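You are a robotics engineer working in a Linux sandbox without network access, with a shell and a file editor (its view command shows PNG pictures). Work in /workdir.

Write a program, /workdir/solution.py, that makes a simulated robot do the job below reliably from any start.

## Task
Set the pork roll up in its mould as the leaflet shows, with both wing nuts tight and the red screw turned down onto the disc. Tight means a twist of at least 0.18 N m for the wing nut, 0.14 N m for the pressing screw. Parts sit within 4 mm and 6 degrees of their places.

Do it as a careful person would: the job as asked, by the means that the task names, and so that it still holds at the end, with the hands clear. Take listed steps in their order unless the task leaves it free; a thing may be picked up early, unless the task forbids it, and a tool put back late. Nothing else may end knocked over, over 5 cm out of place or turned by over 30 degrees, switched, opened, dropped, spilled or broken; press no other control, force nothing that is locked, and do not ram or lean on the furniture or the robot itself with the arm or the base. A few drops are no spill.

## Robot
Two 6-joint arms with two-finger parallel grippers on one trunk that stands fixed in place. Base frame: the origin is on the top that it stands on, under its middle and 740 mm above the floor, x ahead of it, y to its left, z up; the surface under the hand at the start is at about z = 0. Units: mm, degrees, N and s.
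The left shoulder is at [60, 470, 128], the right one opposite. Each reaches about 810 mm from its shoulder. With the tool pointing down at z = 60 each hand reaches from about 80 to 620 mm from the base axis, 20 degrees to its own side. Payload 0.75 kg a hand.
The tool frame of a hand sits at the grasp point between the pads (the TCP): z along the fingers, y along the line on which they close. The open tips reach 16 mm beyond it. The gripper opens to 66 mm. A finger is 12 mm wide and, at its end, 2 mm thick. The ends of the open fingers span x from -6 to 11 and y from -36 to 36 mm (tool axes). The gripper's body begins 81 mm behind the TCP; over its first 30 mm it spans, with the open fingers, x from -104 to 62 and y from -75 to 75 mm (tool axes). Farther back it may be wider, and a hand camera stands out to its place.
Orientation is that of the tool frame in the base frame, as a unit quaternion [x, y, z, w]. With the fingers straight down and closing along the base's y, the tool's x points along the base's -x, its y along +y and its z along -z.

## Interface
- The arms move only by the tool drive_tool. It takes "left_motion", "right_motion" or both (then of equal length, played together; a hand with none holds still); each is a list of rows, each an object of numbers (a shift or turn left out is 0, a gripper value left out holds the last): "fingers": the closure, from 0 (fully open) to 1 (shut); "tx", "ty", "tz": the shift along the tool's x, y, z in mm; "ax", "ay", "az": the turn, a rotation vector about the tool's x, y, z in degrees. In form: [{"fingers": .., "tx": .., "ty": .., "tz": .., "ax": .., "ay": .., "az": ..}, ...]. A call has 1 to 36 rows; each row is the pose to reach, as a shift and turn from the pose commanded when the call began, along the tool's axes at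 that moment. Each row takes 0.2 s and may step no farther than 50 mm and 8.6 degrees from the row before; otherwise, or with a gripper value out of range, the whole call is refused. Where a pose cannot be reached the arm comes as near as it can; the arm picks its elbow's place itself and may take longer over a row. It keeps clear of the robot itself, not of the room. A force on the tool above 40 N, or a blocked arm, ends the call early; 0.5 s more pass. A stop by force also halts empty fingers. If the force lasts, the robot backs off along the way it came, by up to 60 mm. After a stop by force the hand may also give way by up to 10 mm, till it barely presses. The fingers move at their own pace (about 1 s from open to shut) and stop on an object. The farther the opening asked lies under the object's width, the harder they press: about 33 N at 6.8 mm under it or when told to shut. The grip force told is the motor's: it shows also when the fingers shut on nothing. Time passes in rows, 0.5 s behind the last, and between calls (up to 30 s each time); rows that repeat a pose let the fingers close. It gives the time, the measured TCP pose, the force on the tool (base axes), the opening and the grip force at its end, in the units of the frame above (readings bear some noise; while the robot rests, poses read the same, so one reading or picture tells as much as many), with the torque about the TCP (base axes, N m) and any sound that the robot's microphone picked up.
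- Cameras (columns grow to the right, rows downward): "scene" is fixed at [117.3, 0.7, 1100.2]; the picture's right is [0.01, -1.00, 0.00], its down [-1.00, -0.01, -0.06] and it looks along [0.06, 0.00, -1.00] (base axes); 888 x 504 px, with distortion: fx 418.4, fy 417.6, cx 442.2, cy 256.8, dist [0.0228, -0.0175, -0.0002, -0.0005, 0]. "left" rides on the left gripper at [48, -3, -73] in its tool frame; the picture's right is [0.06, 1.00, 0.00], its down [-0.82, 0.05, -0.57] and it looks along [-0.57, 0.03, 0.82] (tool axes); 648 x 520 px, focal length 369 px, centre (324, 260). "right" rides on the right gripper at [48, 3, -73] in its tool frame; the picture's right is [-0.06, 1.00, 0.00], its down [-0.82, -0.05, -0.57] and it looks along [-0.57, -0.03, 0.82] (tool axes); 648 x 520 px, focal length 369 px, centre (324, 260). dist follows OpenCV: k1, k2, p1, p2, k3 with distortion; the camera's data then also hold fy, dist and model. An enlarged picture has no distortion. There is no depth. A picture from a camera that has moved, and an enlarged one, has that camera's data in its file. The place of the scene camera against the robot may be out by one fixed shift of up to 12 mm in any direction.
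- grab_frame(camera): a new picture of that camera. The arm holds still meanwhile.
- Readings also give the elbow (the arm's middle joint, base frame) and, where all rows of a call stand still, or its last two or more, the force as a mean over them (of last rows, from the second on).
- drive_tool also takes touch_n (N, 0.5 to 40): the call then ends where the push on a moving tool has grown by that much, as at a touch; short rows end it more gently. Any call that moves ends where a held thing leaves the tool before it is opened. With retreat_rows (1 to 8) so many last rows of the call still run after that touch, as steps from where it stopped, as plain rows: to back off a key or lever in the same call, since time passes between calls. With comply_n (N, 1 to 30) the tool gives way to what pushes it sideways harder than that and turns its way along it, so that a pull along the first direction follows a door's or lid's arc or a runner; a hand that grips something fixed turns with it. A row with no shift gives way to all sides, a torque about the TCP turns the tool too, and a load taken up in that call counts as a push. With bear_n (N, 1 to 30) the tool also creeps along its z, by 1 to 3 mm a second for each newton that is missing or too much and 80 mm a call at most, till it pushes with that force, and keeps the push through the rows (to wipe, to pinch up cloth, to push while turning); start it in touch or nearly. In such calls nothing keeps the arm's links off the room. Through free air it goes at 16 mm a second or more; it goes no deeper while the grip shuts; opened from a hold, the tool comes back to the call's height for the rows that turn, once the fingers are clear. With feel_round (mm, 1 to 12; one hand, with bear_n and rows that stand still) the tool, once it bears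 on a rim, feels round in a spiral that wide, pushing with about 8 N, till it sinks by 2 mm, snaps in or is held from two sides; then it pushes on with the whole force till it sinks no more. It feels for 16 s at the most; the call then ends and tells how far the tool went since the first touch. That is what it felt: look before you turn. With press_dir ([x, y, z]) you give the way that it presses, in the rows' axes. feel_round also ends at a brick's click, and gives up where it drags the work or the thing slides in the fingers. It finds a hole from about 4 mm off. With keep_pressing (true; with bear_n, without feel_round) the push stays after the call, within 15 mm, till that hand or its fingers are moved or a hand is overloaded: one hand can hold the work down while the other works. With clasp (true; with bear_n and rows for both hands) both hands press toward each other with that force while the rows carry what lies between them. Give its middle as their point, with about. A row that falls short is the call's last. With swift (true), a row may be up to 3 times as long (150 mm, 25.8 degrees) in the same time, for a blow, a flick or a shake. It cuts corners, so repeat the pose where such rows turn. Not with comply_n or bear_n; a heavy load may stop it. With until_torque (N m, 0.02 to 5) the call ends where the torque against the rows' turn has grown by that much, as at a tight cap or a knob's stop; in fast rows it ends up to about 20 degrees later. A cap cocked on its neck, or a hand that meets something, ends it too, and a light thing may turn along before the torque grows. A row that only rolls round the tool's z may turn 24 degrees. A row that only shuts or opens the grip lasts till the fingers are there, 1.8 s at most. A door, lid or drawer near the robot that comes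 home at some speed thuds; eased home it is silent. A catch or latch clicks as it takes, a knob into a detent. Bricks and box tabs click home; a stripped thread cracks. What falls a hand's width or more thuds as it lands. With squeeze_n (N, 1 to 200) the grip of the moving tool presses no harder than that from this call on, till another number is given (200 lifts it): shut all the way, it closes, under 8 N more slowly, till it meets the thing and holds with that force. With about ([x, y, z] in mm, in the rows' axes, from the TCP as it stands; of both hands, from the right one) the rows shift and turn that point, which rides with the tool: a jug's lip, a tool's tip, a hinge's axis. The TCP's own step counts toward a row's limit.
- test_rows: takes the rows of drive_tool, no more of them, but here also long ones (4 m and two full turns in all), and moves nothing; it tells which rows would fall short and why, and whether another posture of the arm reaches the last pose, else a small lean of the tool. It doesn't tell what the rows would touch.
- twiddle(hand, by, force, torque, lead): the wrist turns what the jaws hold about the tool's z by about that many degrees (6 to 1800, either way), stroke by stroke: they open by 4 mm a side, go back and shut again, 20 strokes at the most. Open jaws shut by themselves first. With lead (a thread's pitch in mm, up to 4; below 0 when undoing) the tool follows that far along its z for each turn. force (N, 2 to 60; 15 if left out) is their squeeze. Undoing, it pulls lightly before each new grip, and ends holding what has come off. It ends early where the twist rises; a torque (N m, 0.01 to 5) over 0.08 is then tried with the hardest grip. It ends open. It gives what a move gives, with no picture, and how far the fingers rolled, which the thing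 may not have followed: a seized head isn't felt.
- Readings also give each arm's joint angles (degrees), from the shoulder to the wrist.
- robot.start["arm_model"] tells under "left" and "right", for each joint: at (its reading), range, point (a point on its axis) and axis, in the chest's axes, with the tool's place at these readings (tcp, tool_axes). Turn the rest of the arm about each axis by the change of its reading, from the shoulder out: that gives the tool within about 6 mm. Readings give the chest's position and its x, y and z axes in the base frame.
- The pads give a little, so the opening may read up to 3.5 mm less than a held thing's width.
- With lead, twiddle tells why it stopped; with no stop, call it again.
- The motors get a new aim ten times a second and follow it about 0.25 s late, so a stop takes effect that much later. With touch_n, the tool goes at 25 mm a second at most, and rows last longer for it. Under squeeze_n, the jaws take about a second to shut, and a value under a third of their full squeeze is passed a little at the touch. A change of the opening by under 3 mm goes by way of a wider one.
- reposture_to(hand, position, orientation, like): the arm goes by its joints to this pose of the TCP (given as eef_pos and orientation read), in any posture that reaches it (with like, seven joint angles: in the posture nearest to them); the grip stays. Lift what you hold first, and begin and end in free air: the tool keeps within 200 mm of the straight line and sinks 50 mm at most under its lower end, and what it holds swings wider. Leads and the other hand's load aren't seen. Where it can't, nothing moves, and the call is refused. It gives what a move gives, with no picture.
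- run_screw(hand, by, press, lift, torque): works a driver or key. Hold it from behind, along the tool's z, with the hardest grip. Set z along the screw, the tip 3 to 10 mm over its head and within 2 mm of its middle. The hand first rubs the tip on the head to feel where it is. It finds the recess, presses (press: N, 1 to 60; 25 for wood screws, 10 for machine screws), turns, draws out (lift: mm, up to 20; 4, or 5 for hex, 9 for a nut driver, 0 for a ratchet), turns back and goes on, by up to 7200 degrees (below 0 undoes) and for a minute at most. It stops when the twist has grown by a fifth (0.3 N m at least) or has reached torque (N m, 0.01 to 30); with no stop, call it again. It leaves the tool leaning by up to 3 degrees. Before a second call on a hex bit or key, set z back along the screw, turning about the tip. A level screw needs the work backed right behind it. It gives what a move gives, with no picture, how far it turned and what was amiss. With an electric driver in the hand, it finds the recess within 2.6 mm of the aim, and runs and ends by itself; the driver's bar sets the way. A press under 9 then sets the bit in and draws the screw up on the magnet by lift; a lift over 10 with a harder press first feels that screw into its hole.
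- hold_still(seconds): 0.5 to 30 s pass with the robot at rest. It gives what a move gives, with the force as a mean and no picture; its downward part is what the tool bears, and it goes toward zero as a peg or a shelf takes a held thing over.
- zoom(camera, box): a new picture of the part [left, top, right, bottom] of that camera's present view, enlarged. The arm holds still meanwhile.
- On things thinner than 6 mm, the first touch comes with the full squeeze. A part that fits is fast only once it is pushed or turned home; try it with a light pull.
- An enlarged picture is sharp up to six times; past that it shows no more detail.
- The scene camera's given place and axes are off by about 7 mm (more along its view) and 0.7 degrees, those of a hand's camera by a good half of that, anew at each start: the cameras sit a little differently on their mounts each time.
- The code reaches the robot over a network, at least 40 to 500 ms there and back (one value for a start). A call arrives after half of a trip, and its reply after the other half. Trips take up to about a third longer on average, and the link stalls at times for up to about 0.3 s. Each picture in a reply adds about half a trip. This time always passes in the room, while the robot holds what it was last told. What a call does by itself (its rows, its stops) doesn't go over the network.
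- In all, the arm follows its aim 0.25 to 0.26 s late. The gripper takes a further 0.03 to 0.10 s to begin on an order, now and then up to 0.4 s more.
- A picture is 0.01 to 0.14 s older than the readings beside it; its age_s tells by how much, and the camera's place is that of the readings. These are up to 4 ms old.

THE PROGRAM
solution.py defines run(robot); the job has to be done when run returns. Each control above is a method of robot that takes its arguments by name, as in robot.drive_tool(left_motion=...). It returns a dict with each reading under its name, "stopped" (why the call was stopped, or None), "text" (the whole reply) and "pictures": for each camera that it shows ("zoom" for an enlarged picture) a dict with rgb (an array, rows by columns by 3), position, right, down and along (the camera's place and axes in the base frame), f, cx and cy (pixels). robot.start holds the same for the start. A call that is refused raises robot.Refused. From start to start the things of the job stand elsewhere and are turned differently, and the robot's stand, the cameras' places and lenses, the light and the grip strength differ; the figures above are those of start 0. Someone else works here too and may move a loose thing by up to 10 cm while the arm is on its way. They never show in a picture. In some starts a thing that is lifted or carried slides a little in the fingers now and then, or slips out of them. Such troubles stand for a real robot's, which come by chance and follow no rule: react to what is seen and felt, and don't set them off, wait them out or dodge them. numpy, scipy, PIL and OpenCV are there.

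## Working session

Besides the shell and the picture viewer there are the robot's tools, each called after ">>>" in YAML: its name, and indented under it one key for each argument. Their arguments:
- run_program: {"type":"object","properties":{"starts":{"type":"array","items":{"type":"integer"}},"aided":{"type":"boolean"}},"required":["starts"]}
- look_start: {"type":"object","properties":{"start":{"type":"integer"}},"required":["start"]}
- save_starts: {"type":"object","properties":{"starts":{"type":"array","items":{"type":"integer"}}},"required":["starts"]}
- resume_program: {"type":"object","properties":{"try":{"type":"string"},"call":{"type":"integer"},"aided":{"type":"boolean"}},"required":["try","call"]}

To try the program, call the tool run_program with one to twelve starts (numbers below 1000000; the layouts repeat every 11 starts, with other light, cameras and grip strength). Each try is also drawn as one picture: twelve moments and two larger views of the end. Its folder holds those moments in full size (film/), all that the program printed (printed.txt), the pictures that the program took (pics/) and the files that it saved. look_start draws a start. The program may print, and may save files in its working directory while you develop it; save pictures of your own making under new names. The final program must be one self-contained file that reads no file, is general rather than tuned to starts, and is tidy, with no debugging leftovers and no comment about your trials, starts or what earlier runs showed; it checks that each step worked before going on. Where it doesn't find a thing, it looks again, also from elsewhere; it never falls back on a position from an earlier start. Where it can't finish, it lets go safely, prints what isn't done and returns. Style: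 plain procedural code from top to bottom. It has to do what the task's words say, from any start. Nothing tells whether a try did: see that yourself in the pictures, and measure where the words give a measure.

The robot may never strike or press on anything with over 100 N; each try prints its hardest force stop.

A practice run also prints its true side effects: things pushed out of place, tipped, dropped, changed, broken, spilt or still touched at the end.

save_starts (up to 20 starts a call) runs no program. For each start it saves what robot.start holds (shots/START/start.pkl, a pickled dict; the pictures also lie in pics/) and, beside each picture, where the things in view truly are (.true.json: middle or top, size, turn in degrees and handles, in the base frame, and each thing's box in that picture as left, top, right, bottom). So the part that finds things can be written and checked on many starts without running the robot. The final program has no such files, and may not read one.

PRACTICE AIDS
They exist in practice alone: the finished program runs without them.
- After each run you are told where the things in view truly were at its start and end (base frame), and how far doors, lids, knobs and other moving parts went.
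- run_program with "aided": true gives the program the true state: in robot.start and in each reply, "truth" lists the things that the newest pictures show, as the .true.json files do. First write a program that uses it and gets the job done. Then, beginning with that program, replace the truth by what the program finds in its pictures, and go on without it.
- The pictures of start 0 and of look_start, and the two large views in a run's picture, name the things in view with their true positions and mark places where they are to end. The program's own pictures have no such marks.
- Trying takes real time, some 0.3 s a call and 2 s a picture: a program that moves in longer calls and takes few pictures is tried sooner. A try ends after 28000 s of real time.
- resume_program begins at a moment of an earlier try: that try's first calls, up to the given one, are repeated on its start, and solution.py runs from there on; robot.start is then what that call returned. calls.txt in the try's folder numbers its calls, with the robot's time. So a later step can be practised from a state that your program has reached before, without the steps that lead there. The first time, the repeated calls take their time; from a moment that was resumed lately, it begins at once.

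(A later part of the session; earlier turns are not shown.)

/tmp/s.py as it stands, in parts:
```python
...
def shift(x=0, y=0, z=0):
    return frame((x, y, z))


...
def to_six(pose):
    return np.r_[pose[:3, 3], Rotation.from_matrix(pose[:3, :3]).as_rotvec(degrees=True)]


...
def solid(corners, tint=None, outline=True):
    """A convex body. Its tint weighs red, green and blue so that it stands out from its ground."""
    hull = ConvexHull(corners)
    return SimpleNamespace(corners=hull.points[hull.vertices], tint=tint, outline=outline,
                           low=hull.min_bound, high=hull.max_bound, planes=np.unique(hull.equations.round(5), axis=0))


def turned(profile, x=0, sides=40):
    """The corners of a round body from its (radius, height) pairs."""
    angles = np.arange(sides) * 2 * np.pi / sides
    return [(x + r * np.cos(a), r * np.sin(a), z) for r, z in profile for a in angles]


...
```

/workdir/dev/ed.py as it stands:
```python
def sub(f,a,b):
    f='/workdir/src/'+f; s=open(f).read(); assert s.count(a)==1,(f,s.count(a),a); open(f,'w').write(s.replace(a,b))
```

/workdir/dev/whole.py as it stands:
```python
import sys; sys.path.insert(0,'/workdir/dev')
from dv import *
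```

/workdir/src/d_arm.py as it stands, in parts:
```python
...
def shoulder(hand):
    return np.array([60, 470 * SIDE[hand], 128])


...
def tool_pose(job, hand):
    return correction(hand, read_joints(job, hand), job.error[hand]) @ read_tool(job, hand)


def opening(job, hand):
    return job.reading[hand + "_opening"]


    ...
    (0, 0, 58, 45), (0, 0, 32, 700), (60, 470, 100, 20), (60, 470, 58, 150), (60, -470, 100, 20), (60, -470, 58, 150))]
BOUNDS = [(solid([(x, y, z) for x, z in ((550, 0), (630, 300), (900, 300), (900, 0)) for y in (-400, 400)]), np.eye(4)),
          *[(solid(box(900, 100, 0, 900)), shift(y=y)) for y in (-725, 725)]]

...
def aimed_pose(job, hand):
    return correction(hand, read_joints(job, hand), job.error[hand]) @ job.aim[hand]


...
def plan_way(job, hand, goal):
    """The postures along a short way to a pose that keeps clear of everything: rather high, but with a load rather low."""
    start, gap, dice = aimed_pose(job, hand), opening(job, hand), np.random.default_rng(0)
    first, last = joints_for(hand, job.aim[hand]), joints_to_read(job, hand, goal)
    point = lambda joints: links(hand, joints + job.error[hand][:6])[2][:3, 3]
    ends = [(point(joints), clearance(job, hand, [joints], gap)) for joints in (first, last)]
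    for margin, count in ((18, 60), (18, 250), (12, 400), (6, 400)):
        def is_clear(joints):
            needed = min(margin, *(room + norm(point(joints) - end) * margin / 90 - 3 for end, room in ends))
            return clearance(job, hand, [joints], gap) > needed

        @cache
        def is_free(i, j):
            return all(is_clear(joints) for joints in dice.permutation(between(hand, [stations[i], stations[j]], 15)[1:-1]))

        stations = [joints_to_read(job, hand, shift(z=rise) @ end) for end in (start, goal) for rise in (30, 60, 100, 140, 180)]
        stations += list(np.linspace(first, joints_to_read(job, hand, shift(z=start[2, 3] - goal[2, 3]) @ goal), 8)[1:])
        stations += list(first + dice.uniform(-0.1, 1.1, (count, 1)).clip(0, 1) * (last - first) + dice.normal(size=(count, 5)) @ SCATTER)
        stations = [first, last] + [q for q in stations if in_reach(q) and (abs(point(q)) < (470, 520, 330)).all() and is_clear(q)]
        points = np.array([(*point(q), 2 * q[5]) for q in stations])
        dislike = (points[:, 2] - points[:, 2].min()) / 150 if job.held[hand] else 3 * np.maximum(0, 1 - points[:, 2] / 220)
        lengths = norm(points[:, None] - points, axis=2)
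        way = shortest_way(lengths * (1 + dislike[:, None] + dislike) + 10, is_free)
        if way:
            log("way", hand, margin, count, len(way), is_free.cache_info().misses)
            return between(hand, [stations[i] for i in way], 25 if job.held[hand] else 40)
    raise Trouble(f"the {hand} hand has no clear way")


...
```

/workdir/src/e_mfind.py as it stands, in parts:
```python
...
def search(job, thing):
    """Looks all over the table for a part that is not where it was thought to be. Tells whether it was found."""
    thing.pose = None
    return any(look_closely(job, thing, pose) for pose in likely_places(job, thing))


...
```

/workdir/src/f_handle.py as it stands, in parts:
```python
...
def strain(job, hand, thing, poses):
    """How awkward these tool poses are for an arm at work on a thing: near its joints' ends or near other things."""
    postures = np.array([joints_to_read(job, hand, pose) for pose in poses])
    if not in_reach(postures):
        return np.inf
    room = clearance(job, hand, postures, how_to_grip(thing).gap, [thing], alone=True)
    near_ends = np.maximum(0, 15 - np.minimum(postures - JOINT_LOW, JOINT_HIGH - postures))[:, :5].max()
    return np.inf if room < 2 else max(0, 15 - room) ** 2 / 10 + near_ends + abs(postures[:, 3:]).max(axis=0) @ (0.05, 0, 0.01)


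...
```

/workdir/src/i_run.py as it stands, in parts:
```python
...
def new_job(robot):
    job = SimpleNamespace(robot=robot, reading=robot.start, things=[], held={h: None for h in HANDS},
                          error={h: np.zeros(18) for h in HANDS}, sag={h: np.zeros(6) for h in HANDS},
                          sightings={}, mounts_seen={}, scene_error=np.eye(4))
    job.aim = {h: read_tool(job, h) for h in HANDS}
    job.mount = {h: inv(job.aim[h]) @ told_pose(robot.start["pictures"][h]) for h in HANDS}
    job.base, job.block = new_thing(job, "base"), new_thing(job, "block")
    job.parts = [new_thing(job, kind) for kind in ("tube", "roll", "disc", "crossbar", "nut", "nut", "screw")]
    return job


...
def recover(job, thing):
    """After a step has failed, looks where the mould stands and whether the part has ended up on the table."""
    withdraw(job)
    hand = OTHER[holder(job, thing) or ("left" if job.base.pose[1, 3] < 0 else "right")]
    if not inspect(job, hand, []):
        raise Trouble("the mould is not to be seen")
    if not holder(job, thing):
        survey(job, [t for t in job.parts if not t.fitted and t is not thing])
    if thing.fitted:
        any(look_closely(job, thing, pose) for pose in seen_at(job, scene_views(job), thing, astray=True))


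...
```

```bash
cd /workdir; python3 - <<'E'
import sys; sys.path.insert(0,'dev')
from ed import sub
sub('d_arm.py','''          *[(solid(box(900, 100, 0, 900)), shift(y=y)) for y in (-725, 725)]]''','''          *[(solid(box(900, 100, 0, 900)), shift(y=y)) for y in (-725, 725)],
          *[(solid(turned([(102, 0), (102, 130), (72, 175)], sides=16)), shift(*shoulder(hand)[:2])) for hand in HANDS]]''')
sub('d_arm.py','''BOUNDS = [''','''# The hands keep off the leaflet, the walls and the zone that the robot guards round each shoulder.
BOUNDS = [''')
sub('d_arm.py','''    start, gap, dice = aimed_pose(job, hand), opening(job, hand), np.random.default_rng(0)''','''    start, gap, dice = aimed_pose(job, hand), opening(job, hand), job.dice''')
sub('i_run.py','''sightings={}, mounts_seen={}, scene_error=np.eye(4))''','''sightings={}, mounts_seen={}, scene_error=np.eye(4), shunned=[], dice=np.random.default_rng(0))''')
sub('i_run.py','''    """After a step has failed, looks where the mould stands and whether the part has ended up on the table."""
''','''    """After a step has failed, looks where the mould stands and whether the part has ended up on the table."""
    job.shunned += [tool_pose(job, hand) for hand in HANDS]
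''')
sub('f_handle.py','''    """How awkward these tool poses are for an arm at work on a thing: near its joints' ends or near other things."""''','''    """How awkward these tool poses are for an arm at work on a thing: near its joints' ends, near other things,
    or like a pose in which a step has failed."""''')
sub('f_handle.py','''    return np.inf if room < 2 else max(0, 15 - room) ** 2 / 10 + near_ends + abs(postures[:, 3:]).max(axis=0) @ (0.05, 0, 0.01)''','''    failures = sum(norm(off[:3]) < 70 and norm(off[3:]) < 10 for off in (to_six(inv(pose) @ poses[0]) for pose in job.shunned))
    twisted = abs(postures[:, 3:]).max(axis=0) @ (0.05, 0, 0.01)
    return np.inf if room < 2 else max(0, 15 - room) ** 2 / 10 + near_ends + twisted + 12 * failures''')
E
cp dev/whole.py solution.py
```

```text
(no output)
```

>>> run_program:
  starts: [30,31,32,33,34,35,36,37]
  aided: true

```text
start 30: the program ran to its end; ended at 1592 s after 784 calls; force stops 0; side effects: none; picture: runs/039_start30/film.png
truly, at the start (base frame, mm): mould tube middle [347.0, 191.0, 55.0], turned -100.0 degrees; wrapped pork roll middle [155.0, 209.0, 50.0], turned -103.0 degrees; pressing disc middle [183.0, 352.0, 13.0], turned -52.0 degrees; mould crossbar middle [129.0, -119.0, 5.0], turned -113.0 degrees; wing nut middle [317.0, -93.0, 12.0], turned -81.0 degrees; wing nut middle [299.0, -223.0, 12.0], turned -68.0 degrees; pressing screw middle [134.0, -259.0, 44.0], turned -62.0 degrees; mould base middle [240.0, 40.0, 83.0], turned -90.0 degrees; screw block middle [134.0, -259.0, 18.0], turned -62.0 degrees; leaflet middle [679.0, 108.0, 133.0], turned -81.0 degrees
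truly, at the end (base frame, mm): mould tube middle [245.0, 37.0, 70.0], turned -137.0 degrees; pressing disc middle [245.0, 36.0, 128.0], turned -86.0 degrees; mould crossbar middle [245.0, 39.0, 152.0], turned -95.0 degrees; wing nut middle [249.0, 94.0, 169.0], turned -95.0 degrees; wing nut middle [240.0, -18.0, 169.0], turned 54.0 degrees; pressing screw middle [245.0, 39.0, 178.0], turned 96.0 degrees; screw block middle [134.0, -260.0, 18.0], turned -62.0 degrees
Trouble: the right hand was stopped on its way: stopped in row 11 (right hand): the held thing left the tool; the commanded pose is now the measured one.
Trouble: the nut is not in the fingers.
Trouble: the right hand was stopped: the arm fell short.
Trouble: the right hand was stopped on its way: the arm fell short.
The pork roll is set up in its mould; both wing nuts and the pressing screw are tight.

start 31: the program ran to its end; ended at 1391 s after 727 calls; force stops 0; side effects: none; picture: runs/039_start31/film.png
truly, at the start (base frame, mm): mould tube middle [214.0, 201.0, 55.0], turned -116.0 degrees; wrapped pork roll middle [95.0, 298.0, 50.0], turned -125.0 degrees; pressing disc middle [219.0, 327.0, 13.0], turned -90.0 degrees; mould crossbar middle [164.0, -129.0, 5.0], turned -57.0 degrees; wing nut middle [313.0, -129.0, 12.0], turned -94.0 degrees; wing nut middle [345.0, -225.0, 12.0], turned -64.0 degrees; pressing screw middle [247.0, -320.0, 44.0], turned -103.0 degrees; mould base middle [240.0, 40.0, 83.0], turned -90.0 degrees; screw block middle [247.0, -320.0, 18.0], turned -103.0 degrees; leaflet middle [668.0, 85.0, 133.0], turned -84.0 degrees
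truly, at the end (base frame, mm): mould tube middle [244.0, 36.0, 70.0], turned -134.0 degrees; wrapped pork roll middle [244.0, 35.0, 65.0], turned 174.0 degrees; pressing disc middle [245.0, 36.0, 128.0], turned -123.0 degrees; mould crossbar middle [244.0, 37.0, 152.0], turned -93.0 degrees; wing nut middle [247.0, 93.0, 169.0], turned -138.0 degrees; wing nut middle [240.0, -19.0, 169.0], turned -113.0 degrees; pressing screw middle [244.0, 37.0, 178.0], turned 128.0 degrees; screw block middle [246.0, -321.0, 18.0], turned -103.0 degrees
Trouble: the left hand was stopped: stopped in row 6 (left hand): the held thing left the tool; the commanded pose is now the measured one.
Trouble: the right hand was stopped on its way: stopped in row 8 (right hand): the held thing left the tool; the commanded pose is now the measured one.
The pork roll is set up in its mould; both wing nuts and the pressing screw are tight.

start 32: the program ran to its end; ended at 1382 s after 614 calls; force stops 0; side effects: none; picture: runs/039_start32/film.png
truly, at the start (base frame, mm): mould tube middle [235.0, 260.0, 55.0], turned -88.0 degrees; wrapped pork roll middle [120.0, 316.0, 50.0], turned -75.0 degrees; pressing disc middle [311.0, 422.0, 13.0], turned -99.0 degrees; mould crossbar middle [157.0, -157.0, 5.0], turned -61.0 degrees; wing nut middle [358.0, -136.0, 12.0], turned -76.0 degrees; wing nut middle [269.0, -161.0, 12.0], turned -77.0 degrees; pressing screw middle [178.0, -370.0, 44.0], turned -63.0 degrees; mould base middle [240.0, 40.0, 83.0], turned -90.0 degrees; screw block middle [178.0, -370.0, 18.0], turned -63.0 degrees; leaflet middle [707.0, 24.0, 133.0], turned -89.0 degrees
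truly, at the end (base frame, mm): mould tube middle [243.0, 38.0, 70.0], turned -105.0 degrees; wrapped pork roll middle [244.0, 38.0, 65.0], turned 163.0 degrees; pressing disc middle [243.0, 37.0, 128.0], turned -146.0 degrees; mould crossbar middle [243.0, 39.0, 152.0], turned -92.0 degrees; wing nut middle [244.0, 94.0, 169.0], turned 79.0 degrees; wing nut middle [240.0, -18.0, 169.0], turned 27.0 degrees; pressing screw middle [243.0, 39.0, 178.0], turned 130.0 degrees; screw block middle [178.0, -371.0, 18.0], turned -63.0 degrees
The pork roll is set up in its mould; both wing nuts and the pressing screw are tight.

start 33: the program ran to its end; ended at 1159 s after 629 calls; force stops 0; side effects: none; picture: runs/039_start33/film.png
truly, at the start (base frame, mm): mould tube middle [361.0, 149.0, 55.0], turned -126.0 degrees; wrapped pork roll middle [143.0, 337.0, 50.0], turned -74.0 degrees; pressing disc middle [248.0, 297.0, 13.0], turned -60.0 degrees; mould crossbar middle [333.0, -76.0, 5.0], turned -85.0 degrees; wing nut middle [251.0, -142.0, 12.0], turned -112.0 degrees; wing nut middle [162.0, -237.0, 12.0], turned -79.0 degrees; pressing screw middle [193.0, -375.0, 44.0], turned -128.0 degrees; mould base middle [240.0, 40.0, 83.0], turned -90.0 degrees; screw block middle [193.0, -375.0, 18.0], turned -128.0 degrees; leaflet middle [706.0, -51.0, 133.0], turned -91.0 degrees
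truly, at the end (base frame, mm): mould tube middle [242.0, 38.0, 70.0], turned -142.0 degrees; wrapped pork roll middle [243.0, 39.0, 65.0], turned -88.0 degrees; pressing disc middle [242.0, 37.0, 128.0], turned -75.0 degrees; mould crossbar middle [240.0, 39.0, 152.0], turned -91.0 degrees; wing nut middle [243.0, 95.0, 169.0], turned 54.0 degrees; wing nut middle [240.0, -17.0, 169.0], turned 34.0 degrees; pressing screw middle [240.0, 39.0, 178.0], turned 131.0 degrees; screw block middle [193.0, -375.0, 18.0], turned -128.0 degrees
The pork roll is set up in its mould; both wing nuts and the pressing screw are tight.

start 34: the program ran to its end; ended at 1485 s after 723 calls; force stops 0; side effects: none; picture: runs/039_start34/film.png
truly, at the start (base frame, mm): mould tube middle [127.0, 236.0, 55.0], turned -84.0 degrees; wrapped pork roll middle [349.0, 295.0, 50.0], turned -63.0 degrees; pressing disc middle [217.0, 463.0, 13.0], turned -72.0 degrees; mould crossbar middle [91.0, -161.0, 5.0], turned -64.0 degrees; wing nut middle [243.0, -140.0, 12.0], turned -104.0 degrees; wing nut middle [215.0, -222.0, 12.0], turned -91.0 degrees; pressing screw middle [366.0, -249.0, 44.0], turned -112.0 degrees; mould base middle [240.0, 40.0, 83.0], turned -90.0 degrees; screw block middle [366.0, -249.0, 18.0], turned -112.0 degrees; leaflet middle [711.0, 171.0, 133.0], turned -91.0 degrees
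truly, at the end (base frame, mm): mould tube middle [244.0, 38.0, 70.0], turned -67.0 degrees; wrapped pork roll middle [244.0, 36.0, 65.0], turned -89.0 degrees; pressing disc middle [244.0, 38.0, 128.0], turned -135.0 degrees; mould crossbar middle [244.0, 39.0, 152.0], turned -92.0 degrees; wing nut middle [241.0, -17.0, 169.0], turned -163.0 degrees; wing nut middle [245.0, 95.0, 169.0], turned 74.0 degrees; pressing screw middle [244.0, 39.0, 178.0], turned -36.0 degrees; screw block middle [364.0, -249.0, 18.0], turned -112.0 degrees; peppercorn tin middle [755.0, 590.0, 43.0], turned -112.0 degrees
Trouble: the nut is not in the fingers.
The pork roll is set up in its mould; both wing nuts and the pressing screw are tight.

start 35: the program ran to its end; ended at 1096 s after 582 calls; force stops 0; side effects: none; picture: runs/039_start35/film.png
truly, at the start (base frame, mm): mould tube middle [319.0, 184.0, 55.0], turned -108.0 degrees; wrapped pork roll middle [192.0, 337.0, 50.0], turned -81.0 degrees; pressing disc middle [273.0, 343.0, 13.0], turned -105.0 degrees; mould crossbar middle [179.0, -195.0, 5.0], turned -100.0 degrees; wing nut middle [252.0, -103.0, 12.0], turned -54.0 degrees; wing nut middle [249.0, -283.0, 12.0], turned -89.0 degrees; pressing screw middle [336.0, -234.0, 44.0], turned -94.0 degrees; screw block middle [336.0, -234.0, 18.0], turned -94.0 degrees; mould base middle [240.0, 40.0, 83.0], turned -90.0 degrees; leaflet middle [691.0, 83.0, 133.0], turned -90.0 degrees
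truly, at the end (base frame, mm): mould tube middle [243.0, 38.0, 70.0], turned -141.0 degrees; wrapped pork roll middle [243.0, 36.0, 65.0], turned -113.0 degrees; pressing disc middle [243.0, 36.0, 128.0], turned -152.0 degrees; mould crossbar middle [243.0, 38.0, 152.0], turned -92.0 degrees; wing nut middle [244.0, 94.0, 169.0], turned -102.0 degrees; wing nut middle [240.0, -18.0, 169.0], turned 59.0 degrees; pressing screw middle [243.0, 38.0, 178.0], turned 129.0 degrees; screw block middle [335.0, -235.0, 18.0], turned -94.0 degrees
The pork roll is set up in its mould; both wing nuts and the pressing screw are tight.

start 36: the program ran to its end; ended at 1397 s after 741 calls; force stops 0; side effects: none; picture: runs/039_start36/film.png
truly, at the start (base frame, mm): mould tube middle [131.0, 139.0, 55.0], turned -92.0 degrees; wrapped pork roll middle [191.0, 346.0, 50.0], turned -76.0 degrees; pressing disc middle [329.0, 401.0, 13.0], turned -76.0 degrees; mould crossbar middle [85.0, -59.0, 5.0], turned -96.0 degrees; wing nut middle [153.0, -152.0, 12.0], turned -98.0 degrees; wing nut middle [340.0, -181.0, 12.0], turned -127.0 degrees; pressing screw middle [368.0, -357.0, 44.0], turned -57.0 degrees; mould base middle [240.0, 40.0, 83.0], turned -90.0 degrees; screw block middle [368.0, -357.0, 18.0], turned -57.0 degrees; leaflet middle [712.0, -52.0, 133.0], turned -89.0 degrees
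truly, at the end (base frame, mm): mould tube middle [243.0, 37.0, 70.0], turned -79.0 degrees; wrapped pork roll middle [243.0, 35.0, 65.0], turned -92.0 degrees; pressing disc middle [243.0, 36.0, 128.0], turned -124.0 degrees; mould crossbar middle [242.0, 38.0, 152.0], turned -93.0 degrees; wing nut middle [245.0, 93.0, 169.0], turned 77.0 degrees; wing nut middle [239.0, -19.0, 169.0], turned 54.0 degrees; pressing screw middle [242.0, 38.0, 178.0], turned -40.0 degrees; screw block middle [366.0, -358.0, 18.0], turned -57.0 degrees
Trouble: the right hand was stopped: the arm fell short.
The pork roll is set up in its mould; both wing nuts and the pressing screw are tight.

start 37: the program ran to its end; ended at 1285 s after 679 calls; force stops 0; side effects: none; picture: runs/039_start37/film.png
truly, at the start (base frame, mm): mould tube middle [348.0, 158.0, 55.0], turned -122.0 degrees; wrapped pork roll middle [145.0, 249.0, 50.0], turned -92.0 degrees; pressing disc middle [139.0, 352.0, 13.0], turned -75.0 degrees; mould crossbar middle [131.0, -204.0, 5.0], turned -70.0 degrees; wing nut middle [339.0, -206.0, 12.0], turned -81.0 degrees; wing nut middle [200.0, -354.0, 12.0], turned -83.0 degrees; pressing screw middle [314.0, -455.0, 44.0], turned -117.0 degrees; mould base middle [240.0, -60.0, 83.0], turned -90.0 degrees; screw block middle [314.0, -455.0, 18.0], turned -117.0 degrees; leaflet middle [698.0, -21.0, 133.0], turned -85.0 degrees
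truly, at the end (base frame, mm): mould tube middle [240.0, -61.0, 70.0], turned -136.0 degrees; wrapped pork roll middle [241.0, -63.0, 65.0], turned -77.0 degrees; pressing disc middle [241.0, -61.0, 128.0], turned 45.0 degrees; mould crossbar middle [241.0, -60.0, 152.0], turned -90.0 degrees; wing nut middle [240.0, -4.0, 169.0], turned 15.0 degrees; wing nut middle [240.0, -116.0, 169.0], turned 26.0 degrees; pressing screw middle [241.0, -60.0, 178.0], turned 54.0 degrees; screw block middle [313.0, -455.0, 18.0], turned -117.0 degrees; peppercorn tin middle [755.0, 490.0, 43.0], turned -112.0 degrees
The pork roll is set up in its mould; both wing nuts and the pressing screw are tight.
```

```bash
cd /workdir; python3 dev/sumlog.py runs/039_start3[0-7] | grep -v "^\[[0-9]*\] twist\|sits\|STOP.*left the tool" | cut -c1-150 | head -120; for i in 0 1 2 3 4 5 6 7; do python3 dev/sumlog.py runs/039_start3$i | grep "twist" | awk '{printf "%s ", $3}'; echo; done
```

```text
== runs/039_start30
[58] in hand (kept 0.27) tube view 58 share 0.95 254 moved [ 0.25 -0.16 6.68 -0.05 -0.17 0. ] at [245.95 40.97 21.85] tilt 0.98
[110] in hand (kept 0.53) disc view 110 share 0.53 142 moved [-0.25 0.01 0.42 0.05 0.05 -0. ] at [244.57 37.39 141.77] tilt 0.36
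[192] in hand (kept 0.50) nut view 192 share 0.91 80 moved [-0. -0.29 0.48 -0.09 -0.37 -6.52] at [244.24 94.5 183.7 ] tilt 0.42
[343] TROUBLE the right hand was stopped on its way: stopped in row 11 (right hand): the held thing left the tool; the commanded pose is now the measu
[367] measure nut view 367 share 0.64 70 moved [-0.23 -0.28 0.4 -1.06 -0.11 0.25] at [ 286.86 -189.23 8.47] tilt 88.43
[374] in hand (kept 0.34) nut view 374 share 0.68 69 moved [ 0.39 0.89 0.04 -0.03 -0.44 -1.17] at [ 287.24 -188.86 8.55] tilt 88.34
[398] in hand (kept 0.24) nut view 398 share 0.91 80 moved [-0.25 -0.29 1.1 0.09 -0.32 -5.85] at [244.39 -18.6 175.09] tilt 0.67
[409] pulled 4 right pos [243.5 -16.78 185.18] off [-0.19 -0.72 2.3 ] [-0.17 -0.15 0.07] F [ -1.1 -5.1 -14.5] T [0.18 0.02 0.04] open 16.0 21.0 q6 165
[410] pulled 6 right pos [243.51 -16.99 186.48] off [-0.18 -0.92 3.61] [ 0.05 -0.57 -0.26] F [-3.5 -9.6 -9.2] T [ 0.14 -0.13 0.01] open 15.9 21.1 q6 1
[413] TROUBLE the nut is not in the fingers
[561] TROUBLE the right hand was stopped: the arm fell short
[679] pulled 4 right pos [242.94 32.08 229.45] off [-0.36 -5.56 1.72] [1.39 1.14 1.62] F [5.9 5.3 6.4] T [ 0.51 -0.25 0.11] open 15.0 20.7 q6 77.2
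[680] pulled 6 right pos [242.62 31.56 229.54] off [-0.68 -6.08 1.82] [1.4 1.14 1.63] F [ 6.5 12.6 1.2] T [ 0.43 -0.27 0.12] open 15.0 21.1 q6 77.8
[681] pulled 8 right pos [242.5 30.14 229.74] off [-0.8 -7.5 2.02] [1.54 1.25 1.72] F [ 6.8 19.1 3.3] T [ 0.16 -0.05 0.02] open 14.9 21.1 q6 78.3
[686] TROUBLE the right hand was stopped on its way: the arm fell short
[781] DONE done7 clock 1582.2 real 1865
== runs/039_start31
[57] in hand (kept 0.34) tube view 57 share 0.97 263 moved [-0.26 -0.01 3.91 -0.01 -0.1 0. ] at [238.5 37.47 32.39] tilt 0.44
[78] TROUBLE the left hand was stopped: stopped in row 6 (left hand): the held thing left the tool; the commanded pose is now the measured one
[133] in hand (kept 0.19) disc view 133 share 0.71 143 moved [ 0.02 0.08 5.52 -0.05 0.6 -0. ] at [236.78 37.39 132.96] tilt 0.88
[193] TROUBLE the right hand was stopped on its way: stopped in row 8 (right hand): the held thing left the tool; the commanded pose is now the measur
[278] in hand (kept 0.20) nut view 278 share 0.47 72 moved [-1.73 -0.41 -0.39 -0.06 -0.31 -4.51] at [236.04 93.81 183.74] tilt 0.26
[414] pulled 4 right pos [237.34 -15.13 191.5 ] off [-0.25 -0.43 6.69] [-0.01 -0.16 0.06] F [-3.8 -9.1 -4. ] T [ 0.2 -0.05 -0.01] open 16.6 32.8 q6 16
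[418] in hand (kept 0.16) nut view 418 share 0.87 71 moved [-1.06 -0.4 0.2 -0.07 -0.64 -9.46] at [238.17 -14.5 182.66] tilt 0.83
[611] in hand (kept 0.11) screw view 611 share 0.84 62 moved [1.54 0.23 2.33 0.1 1.04 0.5 ] at [242.11 35.77 159.08] tilt 2.08
[724] DONE done7 clock 1382.8 real 1589
== runs/039_start32
[58] in hand (kept 0.95) tube view 58 share 0.69 254 moved [ 0.44 -0.19 0.15 0.68 1.12 -0. ] at [231.6 45.67 28.36] tilt 2.12
[112] in hand (kept 0.70) disc view 112 share 0.69 136 moved [-0.2 0.07 0.38 0.09 0.64 0. ] at [234.35 41.37 138.22] tilt 0.89
[119] lowered left pos [234.98 36.01 152.94] off [-0.11 -2.98 7.08] [ 0.41 -1.78 0.13] F [ 1.5 -3.9 12.5] T [ 0.06 0.12 -0.02] open 17.1 32.7 q6 6.4
[122] in hand (kept 0.28) disc view 122 share 0.52 137 moved [-0.44 -0.17 0.19 0.34 -2.43 0. ] at [234.11 41.5 139.18] tilt 2.68
[611] DONE done7 clock 1371.4 real 1407
== runs/039_start33
[109] in hand (kept 0.42) disc view 109 share 0.46 138 moved [-0.27 -0.14 0.43 0.13 0.66 -0. ] at [235.51 41.2 142.46] tilt 0.35
[331] in hand (kept 0.28) nut view 331 share 0.84 77 moved [ 0.44 0.41 -0.12 0.22 0.37 5.31] at [108.14 88.16 19.85] tilt 0.07
[366] pulled 4 left pos [238.06 93.22 190.81] off [-0.5 -0.22 2.72] [-0.05 -0.1 -0.08] F [-0.9 -0.8 -3.9] T [-0.15 -0.18 0.01] open 16.7 32.9 q6 -166.
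[367] pulled 6 left pos [237.92 93.6 194.31] off [-0.63 0.16 6.22] [-0. -0.26 -0.03] F [ 0.7 -0.3 -4. ] T [-0.24 -0.03 0.02] open 16.7 33.0 q6 -166.7
[371] in hand (kept 0.19) nut view 371 share 0.41 71 moved [-1.07 -0.28 -1.22 -0.05 -0.6 -2.98] at [235.9 98.28 177.7 ] tilt 0.91
[519] in hand (kept 0.60) screw view 519 share 0.65 91 moved [ 0.03 0.01 -0.15 -0. 0.19 -0.11] at [ 192.5 -374.4 57.29] tilt 0.34
[626] DONE done7 clock 1150.7 real 1389
== runs/039_start34
[48] measure tube view 48 share 0.86 206 moved [ 59.14 -13.77 0.27 -0. 0.02 75. ] at [124.24 176.88 0.15] tilt 0.01
[51] measure tube view 51 share 0.91 211 moved [15.49 -3.23 -0.09 0.01 0.01 75. ] at [125.14 161.08 0.06] tilt 0.02
[65] in hand (kept 0.95) tube view 65 share 0.66 259 moved [ 0.25 -0.23 0.12 0.86 0.67 0. ] at [234.1 47.95 34.26] tilt 0.98
[130] in hand (kept 0.35) disc view 130 share 0.57 141 moved [ 1.99 -0.88 -1.34 0.33 5.58 -0.02] at [235.37 44.56 127.72] tilt 7.64
[192] shut right pos [ 240.11 -134.18 19.17] off [-0.38 2.8 0.46] [0.41 0.55 0.09] F [0.6 2. 0.1] T [-0.04 -0.01 0.03] open 12.9 29.2 q6 160.9
[192] TROUBLE the nut is not in the fingers
[249] shut left pos [109.43 -90.21 21.25] off [-0.5 -1.49 2.65] [-0.17 -0.03 0.06] F [-0.7 13.1 0.1] T [-0.14 -0.07 0.01] open 16.9 29.1 q6 -22.0
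[260] pulled 4 left pos [233.21 102.3 186.57] off [-0.69 0.6 1.65] [-0.09 -0.22 0.13] F [ 0.6 -1.8 -16.9] T [-0.25 -0.11 -0.04] open 16.9 29.1 q6 -167
[419] shut right pos [ 235.01 -140.52 16.54] off [-3.37 1.33 -2.21] [-0.01 0.03 0.1 ] F [-0.3 2.3 6.7] T [-0.18 0.13 -0.01] open 17.2 29.0 q6 164.1
[720] DONE done7 clock 1476.0 real 1544
== runs/039_start35
[579] DONE done7 clock 1086.1 real 1266
== runs/039_start36
[113] lowered left pos [244.78 36.38 125.12] off [ 1.75 -2.25 5.85] [ 0.19 -1.17 0.29] F [ 0.5 -2.6 13.7] T [ 0.18 0.16 -0.03] open 58.2 28.0 q6 7.1
[116] in hand (kept 0.38) tube view 116 share 0.69 271 moved [ 0.6 -0.31 -0.54 0.54 0.5 -0. ] at [241.37 45.46 34.87] tilt 0.79
[169] in hand (kept 0.64) disc view 169 share 0.66 138 moved [-0.21 0.05 0.2 0.05 0.04 0. ] at [242.31 41.59 137.78] tilt 0.41
[238] pulled 4 right pos [241.83 -14.76 188.5 ] off [0.34 0.57 5.29] [ 0.01 0.16 -0.02] F [-0.8 -2.7 -3.7] T [ 0.17 -0.12 0.03] open 15.9 28.1 q6 163.
[242] in hand (kept 0.12) nut view 242 share 0.44 78 moved [-1.2 0.06 -0.05 0.06 -0.52 0.41] at [241.52 -17.58 174.74] tilt 1.39
[384] TROUBLE the right hand was stopped: the arm fell short
[738] DONE done7 clock 1388.8 real 1627
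== runs/039_start37
[48] measure tube view 48 share 0.00 206 moved [ 0.53 -0.62 0. 0. 0. -0. ] at [352.09 153.4 -0.13] tilt 0.00
[74] in hand (kept 0.82) tube view 74 share 0.61 275 moved [ 0.49 0.24 0.27 -0.74 1.15 0. ] at [292.53 234.89 22.51] tilt 1.71
[138] in hand (kept 0.36) disc view 138 share 0.35 142 moved [-0.05 -0.06 -0.04 -0.06 -0.49 -0. ] at [243.02 -59.8 138.18] tilt 0.94
[193] in hand (kept 0.34) nut view 193 share 0.95 78 moved [ 0.19 -0.39 0.52 -0.08 -0.39 -7.18] at [ 243.66 -118.53 179.95] tilt 0.60
[384] pulled 6 right pos [244.56 -4.64 183.54] off [-0.19 -0.51 1.77] [ 0.11 -0.5 -0.16] F [ 1.8 4.2 -10.9] T [-0.16 0.01 0.04] open 16.7 20.8 q6 163.
[566] in hand (kept 0.67) screw view 566 share 0.67 82 moved [ 0.03 -0.07 -0.08 -0.03 0.14 -0.11] at [ 312.92 -457.32 53.55] tilt 0.54
[676] DONE done7 clock 1276.0 real 1433
0.250 0.266 0.212 
0.250 0.254 0.220 
0.248 0.270 0.216 
0.258 0.268 0.224 
0.262 0.302 0.216 
0.252 0.256 0.204 
0.254 0.252 0.232 
0.270 0.268 0.238 
```

```bash
cd /workdir; cat > dev/creep.py <<'E'
import sys,re,numpy as np
np.set_printoptions(precision=1,suppress=True)
for d in sys.argv[1:]:
    print('==',d); acc=np.zeros(3); out=[]; tag=''
    for l in open(d+'/log.txt'):
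        m=re.search(r'mould moved \[([^\]]*)\] (\S+)',l)
        if m: v=[float(x) for x in m[1].split()]; acc+=(v[0],v[1],float(m[2]))
        if 'DONE' in l: out.append(str(acc)); acc=np.zeros(3)
    print(' '.join(out))
E
python3 dev/creep.py runs/039_start3[0-7]; awk '/DONE done6/{f=1} f' runs/039_start30/log.txt | grep -v "^\[[0-9]*\] way\|truth" | cut -c1-200 | sed 's/  */ /g' | head -70
```

```text
== runs/039_start30
[-0.8  0.9  0.2] [ 0.4 -0.4 -0. ] [-0.1  0.   0. ] [ 0.1 -0.8 -0.1] [ 2.5  2.4 -1.4] [ 1.9 -4.1 -2.9] [ 0.4 -0.  -0.1]
== runs/039_start31
[-0.7  0.6  0.1] [0.1 0.1 0. ] [ 0.1 -0.2 -0. ] [-0.1 -0.4 -0. ] [-0.2  1.7  0.5] [ 4.6 -4.9 -3.7] [-1.2  0.9 -0.4]
== runs/039_start32
[-0.5  0.3  0. ] [0.6 0.1 0.2] [0.3 0.4 0.3] [-0.5 -1.1 -0.4] [ 1.6 -2.2 -2. ] [ 0.3  1.6 -0.1] [-0.1  0.3  0.3]
== runs/039_start33
[-0.7  0.8  0.1] [ 0.3 -0.2  0.1] [-0.4  0.1 -0.1] [ 0.7 -1.1  0.1] [ 1.6 -1.4 -1.4] [-0.5  2.2  0.2] [0.4 0.3 0.2]
== runs/039_start34
[-0.5  0.6  0.2] [ 0.2 -0.1 -0.1] [-0.3  0.   0.1] [ 0.1 -0.1 -0. ] [ 1.2  1.  -0.7] [ 1.7 -3.  -2.1] [0.8 1.9 0.7]
== runs/039_start35
[-0.3  1.   0.1] [-0.   0.  -0.1] [-0.2 -0.   0. ] [-0.1 -1.4  0.1] [0.5 2.1 0. ] [ 2.2 -4.  -2.4] [-0.4  1.8  0.2]
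== runs/039_start36
[-0.3  0.4  0.1] [-0.2 -0.1  0. ] [ 0.1  0.1 -0. ] [-0.1  0.3  0.1] [ 1.5 -2.6 -2.8] [-0.4 -0.1  0. ] [ 0.1 -0.  -0.3]
== runs/039_start37
[-0.4  0.7  0.1] [-0.  -0.5 -0.1] [0.1 0.3 0. ] [ 0.1 -0.9 -0. ] [-0.  -0.1  0.1] [-0.3  0.1 -0. ] [ 0.6  0.2 -0.3]
[652] DONE done6 clock 1333.0 real 1608
[652] plan screw right 48 lean 27 None
[655] measure screw view 655 share 0.98 43 moved [ 3.63 -0.23 -0.04 -0. 0. -0.15] at [ 135.18 -259.94 7.93] tilt 0.00
[659] measure screw view 659 share 0.94 70 moved [-0.16 0. -0.03 -0. 0. -0.18] at [ 135.11 -259.8 7.9 ] tilt 0.01
[665] shut right pos [ 131.97 -254.1 79.52] off [ 0.23 -0.88 0.09] [ 0.32 -0.24 -0.27] F [0.3 1.8 2.5] T [ 0.09 0.04 -0.02] open 14.3 21.3 q6 152.9
[666] in hand (kept 0.25) screw view 666 share 0.91 67 moved [-0.3 0.62 0.16 0.06 -0.05 0.16] at [ 135.36 -260.45 7.94] tilt 0.48
[668] in hand (kept 0.90) screw view 668 share 0.88 68 moved [ 0.67 -0.04 -1.17 0.03 0.84 0.04] at [ 133.65 -261.13 56.01] tilt 0.28
[670] in hand (kept 0.90) screw view 670 share 0.91 68 moved [ 0.49 -0.03 -0.84 0.04 0.16 0.21] at [233.81 37.59 166.31] tilt 2.32
[670] hover base view 670 share 0.87 190 moved [ 0.46 0.27 -0.02 -0.06 -0.29 0.25] at [247.87 35.44 -0.02] tilt 0.30
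[670] mould moved [ 0.23 -0.48 0. ] 0.25
[676] settled right pos [253.32 31.15 232.21] off [ 0.44 -0.07 0.6 ] [ 0.06 -0.23 0.07] F [5. 9.2 2.7] T [-0.13 -0.05 0.01] open 14.4 20.5 q6 -63.9
[677] lowered right pos [253.6 31.29 228.1 ] off [0.72 0.08 0.49] [ 0.73 -0.18 0.03] F [4.7 8.8 1.2] T [ 0.03 -0.01 -0.03] open 14.4 21.2 q6 -64.3
[678] turned 130 [-0.65 -1.26 -0.04] right pos [243.3 37.64 227.72] F [4.7 3.6 3.4] T [ 0.53 -0.13 0.19] open 14.4 20.5 q6 76.9
[679] pulled 4 right pos [242.94 32.08 229.45] off [-0.36 -5.56 1.72] [1.39 1.14 1.62] F [5.9 5.3 6.4] T [ 0.51 -0.25 0.11] open 15.0 20.7 q6 77.2
[680] pulled 6 right pos [242.62 31.56 229.54] off [-0.68 -6.08 1.82] [1.4 1.14 1.63] F [ 6.5 12.6 1.2] T [ 0.43 -0.27 0.12] open 15.0 21.1 q6 77.8
[681] pulled 8 right pos [242.5 30.14 229.74] off [-0.8 -7.5 2.02] [1.54 1.25 1.72] F [ 6.8 19.1 3.3] T [ 0.16 -0.05 0.02] open 14.9 21.1 q6 78.3
[686] TROUBLE the right hand was stopped on its way: the arm fell short
[692] mould base view 692 share 0.84 446 moved [-0.98 -0.62 0.24 -0.04 -0.15 -0.09] at [247.57 37.26 0.24] tilt 0.16
[692] mould moved [-0.4 1.41 0. ] -0.09
[692] fine base view 692 share 0.98 163 moved [ 0.03 -0.37 1.25 0.01 0.04 -0.08] at [247.34 37.65 1.25] tilt 0.04
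[692] mould moved [-0.4 -0.1 0. ] -0.08
[702] thread screw view 702 share 1.00 72 moved [ 3.12 4.42 0.65 -0. -0. -67.83] at [249.05 37.32 156.48] tilt 0.00
[702] mould moved [3.95 3.71 0. ] 0.00
[707] thread screw view 707 share 0.95 88 moved [ 0.08 -0.16 0.03 -0. 0. 0.18] at [249.19 37.43 156.5 ] tilt 0.00
[707] mould moved [0.14 0.11 0. ] 0.00
[708] ready left pos [249.19 37.79 229.13] off [-0.01 0.36 -0.68] [ 0.06 -0.12 -0.32] F [-3. 8.4 -3.3] T [-0.1 -0.12 0.01] open 66.1 0.0 q6 173.0
[710] rolled 199 left pos [248.67 37.14 227.69] F [-4. 6.4 0.4] T [-0.12 -0.23 0. ] open 14.1 21.0 q6 -26.4
[713] thread screw view 713 share 0.98 88 moved [-0.31 0.31 0.43 -0. 0. 0.5 ] at [248.84 37.17 155.27] tilt 0.00
[713] mould moved [-0.35 -0.26 0. ] 0.00
[713] ready left pos [249.15 36.32 227.42] off [ 0.31 -0.85 -1.15] [-0.17 -0.28 -0.14] F [ 1.9 -4.1 2.5] T [0.13 0.02 0. ] open 65.5 0.1 q6 154.0
[715] rolled 199 left pos [249.16 38.06 225.94] F [ 1.5 -1.9 2.1] T [0.21 0.1 0.03] open 14.1 21.1 q6 -45.2
[718] thread screw view 718 share 1.00 88 moved [-0.24 -0.06 -0.17 -0. 0. 0.6 ] at [248.78 36.93 153.44] tilt 0.00
[718] mould moved [-0.06 -0.24 0. ] 0.00
[718] ready left pos [248.36 36.83 226.59] off [-0.42 -0.1 -0.15] [-0.53 -0.32 0.12] F [ 0. 0.1 -0.3] T [ 0.15 0.08 -0.01] open 65.9 0.0 q6 135.0
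[720] rolled 199 left pos [249.05 37.69 225.36] F [-2.3 5.9 -2. ] T [ 0.02 -0.21 0.07] open 14.2 21.2 q6 -63.9
[723] thread screw view 723 share 1.00 86 moved [ 0.14 0.15 0.17 -0. 0. 0.38] at [248.78 37.14 151.95] tilt 0.00
[723] mould moved [-0. 0.21 0. ] 0.00
[723] ready left pos [248.65 36.41 226.51] off [-0.13 -0.72 1.26] [-0.53 -0.12 -0.08] F [ 0.9 -1.5 0.8] T [0.17 0.01 0.02] open 65.4 0.0 q6 116.4
[725] rolled 199 left pos [249.86 37.71 225.05] F [ 1. -3.1 0.8] T [0.24 0.13 0.03] open 14.2 20.5 q6 -82.4
[728] thread screw view 728 share 1.00 87 moved [-0.16 0.13 -0.14 0. 0. 0.57] at [248.58 37.19 150.15] tilt 0.00
[728] mould moved [-0.21 0.05 0. ] 0.00
[729] ready left pos [249.25 36.53 223.26] off [ 0.67 -0.66 -0.19] [-0.07 0.02 -0.46] F [ 5.4 -12.7 3.7] T [0.15 0.08 0.03] open 66.1 0.0 q6 98.1
[731] rolled 199 left pos [248.53 37.51 221.66] F [ -2.3 5.6 -10. ] T [-0.28 0.01 0.08] open 14.4 21.2 q6 -101.1
[734] thread screw view 734 share 1.00 86 moved [-0.11 -0.02 0.17 0. 0. 0.51] at [248.47 37.16 148.66] tilt 0.00
[734] mould moved [-0.11 -0.03 0. ] 0.00
[734] ready left pos [247.8 37.56 223.27] off [-0.67 0.4 1.31] [0.12 0.01 0.16] F [ 1.9 -5.1 1.7] T [ 0.05 0.01 -0.01] open 65.9 0.0 q6 79.0
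[736] rolled 199 left pos [249.36 37.41 222.19] F [ 1.8 -2.6 -2.2] T [-0.02 0.22 0.04] open 14.2 21.5 q6 -119.9
[739] thread screw view 739 share 1.00 85 moved [-0.17 0.09 0.06 -0. 0. 0.62] at [248.32 37.28 147.06] tilt 0.00
[739] mould moved [-0.15 0.12 0. ] 0.00
[740] ready left pos [248.5 36.62 220.92] off [ 0.18 -0.66 0.56] [ 0.44 -0.3 -0.5 ] F [ 0.9 -2.5 2.5] T [ 0. 0.05 -0.01] open 65.7 0.0 q6 60.9
[742] rolled 199 left pos [248.84 37.47 219.07] F [ 1.5 -2.8 3.3] T [0.2 0.2 0.04] open 14.4 21.4 q6 -138.5
[745] thread screw view 745 share 1.00 88 moved [ 0.04 0.4 -0.17 0. 0. 0.6 ] at [248.56 37.61 145.23] tilt 0.00
[745] mould moved [0.24 0.33 0. ] 0.00
[745] ready left pos [248.82 37.84 217.45] off [ 0.26 0.23 -1.09] [-0.06 -0.11 -0.12] F [-2.4 4.9 -3.8] T [-0.12 -0.12 0.01] open 65.9 0.0 q6 41.8
[747] rolled 199 left pos [248.89 37.15 216.04] F [-0.9 1.8 0.2] T [ 0.15 -0.07 0.04] open 14.4 20.8 q6 -157.4
[750] thread screw view 750 share 1.00 88 moved [0.01 0. 0.09 0. 0. 0.32] at [248.56 37.6 143.67] tilt 0.00
[750] mould moved [ 0. -0. 0.] 0.00
[750] ready left pos [248.42 37.37 217.03] off [-0.14 -0.23 0.06] [ 0.04 0.13 -0.1 ] F [ 0.7 -3.4 2.1] T [ 0.16 0.02 -0.03] open 65.4 0.0 q6 22.9
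[752] rolled 190 left pos [248.78 37.26 215.62] F [-1. 4.4 -0.2] T [-0.01 -0.19 0.07] open 14.4 21.1 q6 -166.1
[755] thread screw view 755 share 1.00 87 moved [ 0.19 0.02 0.25 -0. 0. 0.84] at [248.68 37.45 142.34] tilt 0.00
[755] mould moved [ 0.11 -0.16 0. ] 0.00
[755] ready left pos [248.9 36.98 217.14] off [ 0.22 -0.47 1.5 ] [-0.07 0.16 0.27] F [ 2. -3.6 1.9] T [0.15 0.1 0.03] open 65.5 0.1 q6 14.0
[757] STOP drive_tool stopped in row 5 (left hand): the torque grew by the amount asked; the commanded pose is now the measured one
[757] rolled 24 left pos [248.96 36.74 216.94] F [-0.7 3.3 0.2] T [-0.14 -0.19 -0.16] open 14.2 21.1 q6 -9.6
[760] thread screw view 760 share 0.98 86 moved [-0.27 -0.29 -0.1 -0. 0. 0.2 ] at [249. 37.22 142.04] tilt 0.00
[760] mould moved [ 0.32 -0.22 0. ] 0.00
[765] ready left pos [248.02 36.75 215.65] off [-0.98 -0.48 0.31] [-0.22 0.03 -0.21] F [ 3.2 -7.7 2.3] T [ 0.08 -0.03 -0.02] open 66.2 0.0 q6 170.8
[773] twist 0.212 [0.2, 0.2, 0.23, 0.21, 0.22] lag -2.31 166.0 14.3 [0.4, 0.1, -0.5]
[773] rolled 5 left pos [248.81 37.53 216.03] F [ 0.4 0.1 -0.5] T [-0.09 -0.06 0.22] open 14.3 20.9 q6 166.0
[776] thread screw view 776 share 0.97 66 moved [ 0.29 0.08 -0.84 -0. 0. 1.54] at [248.9 37.51 141.16] tilt 0.00
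```

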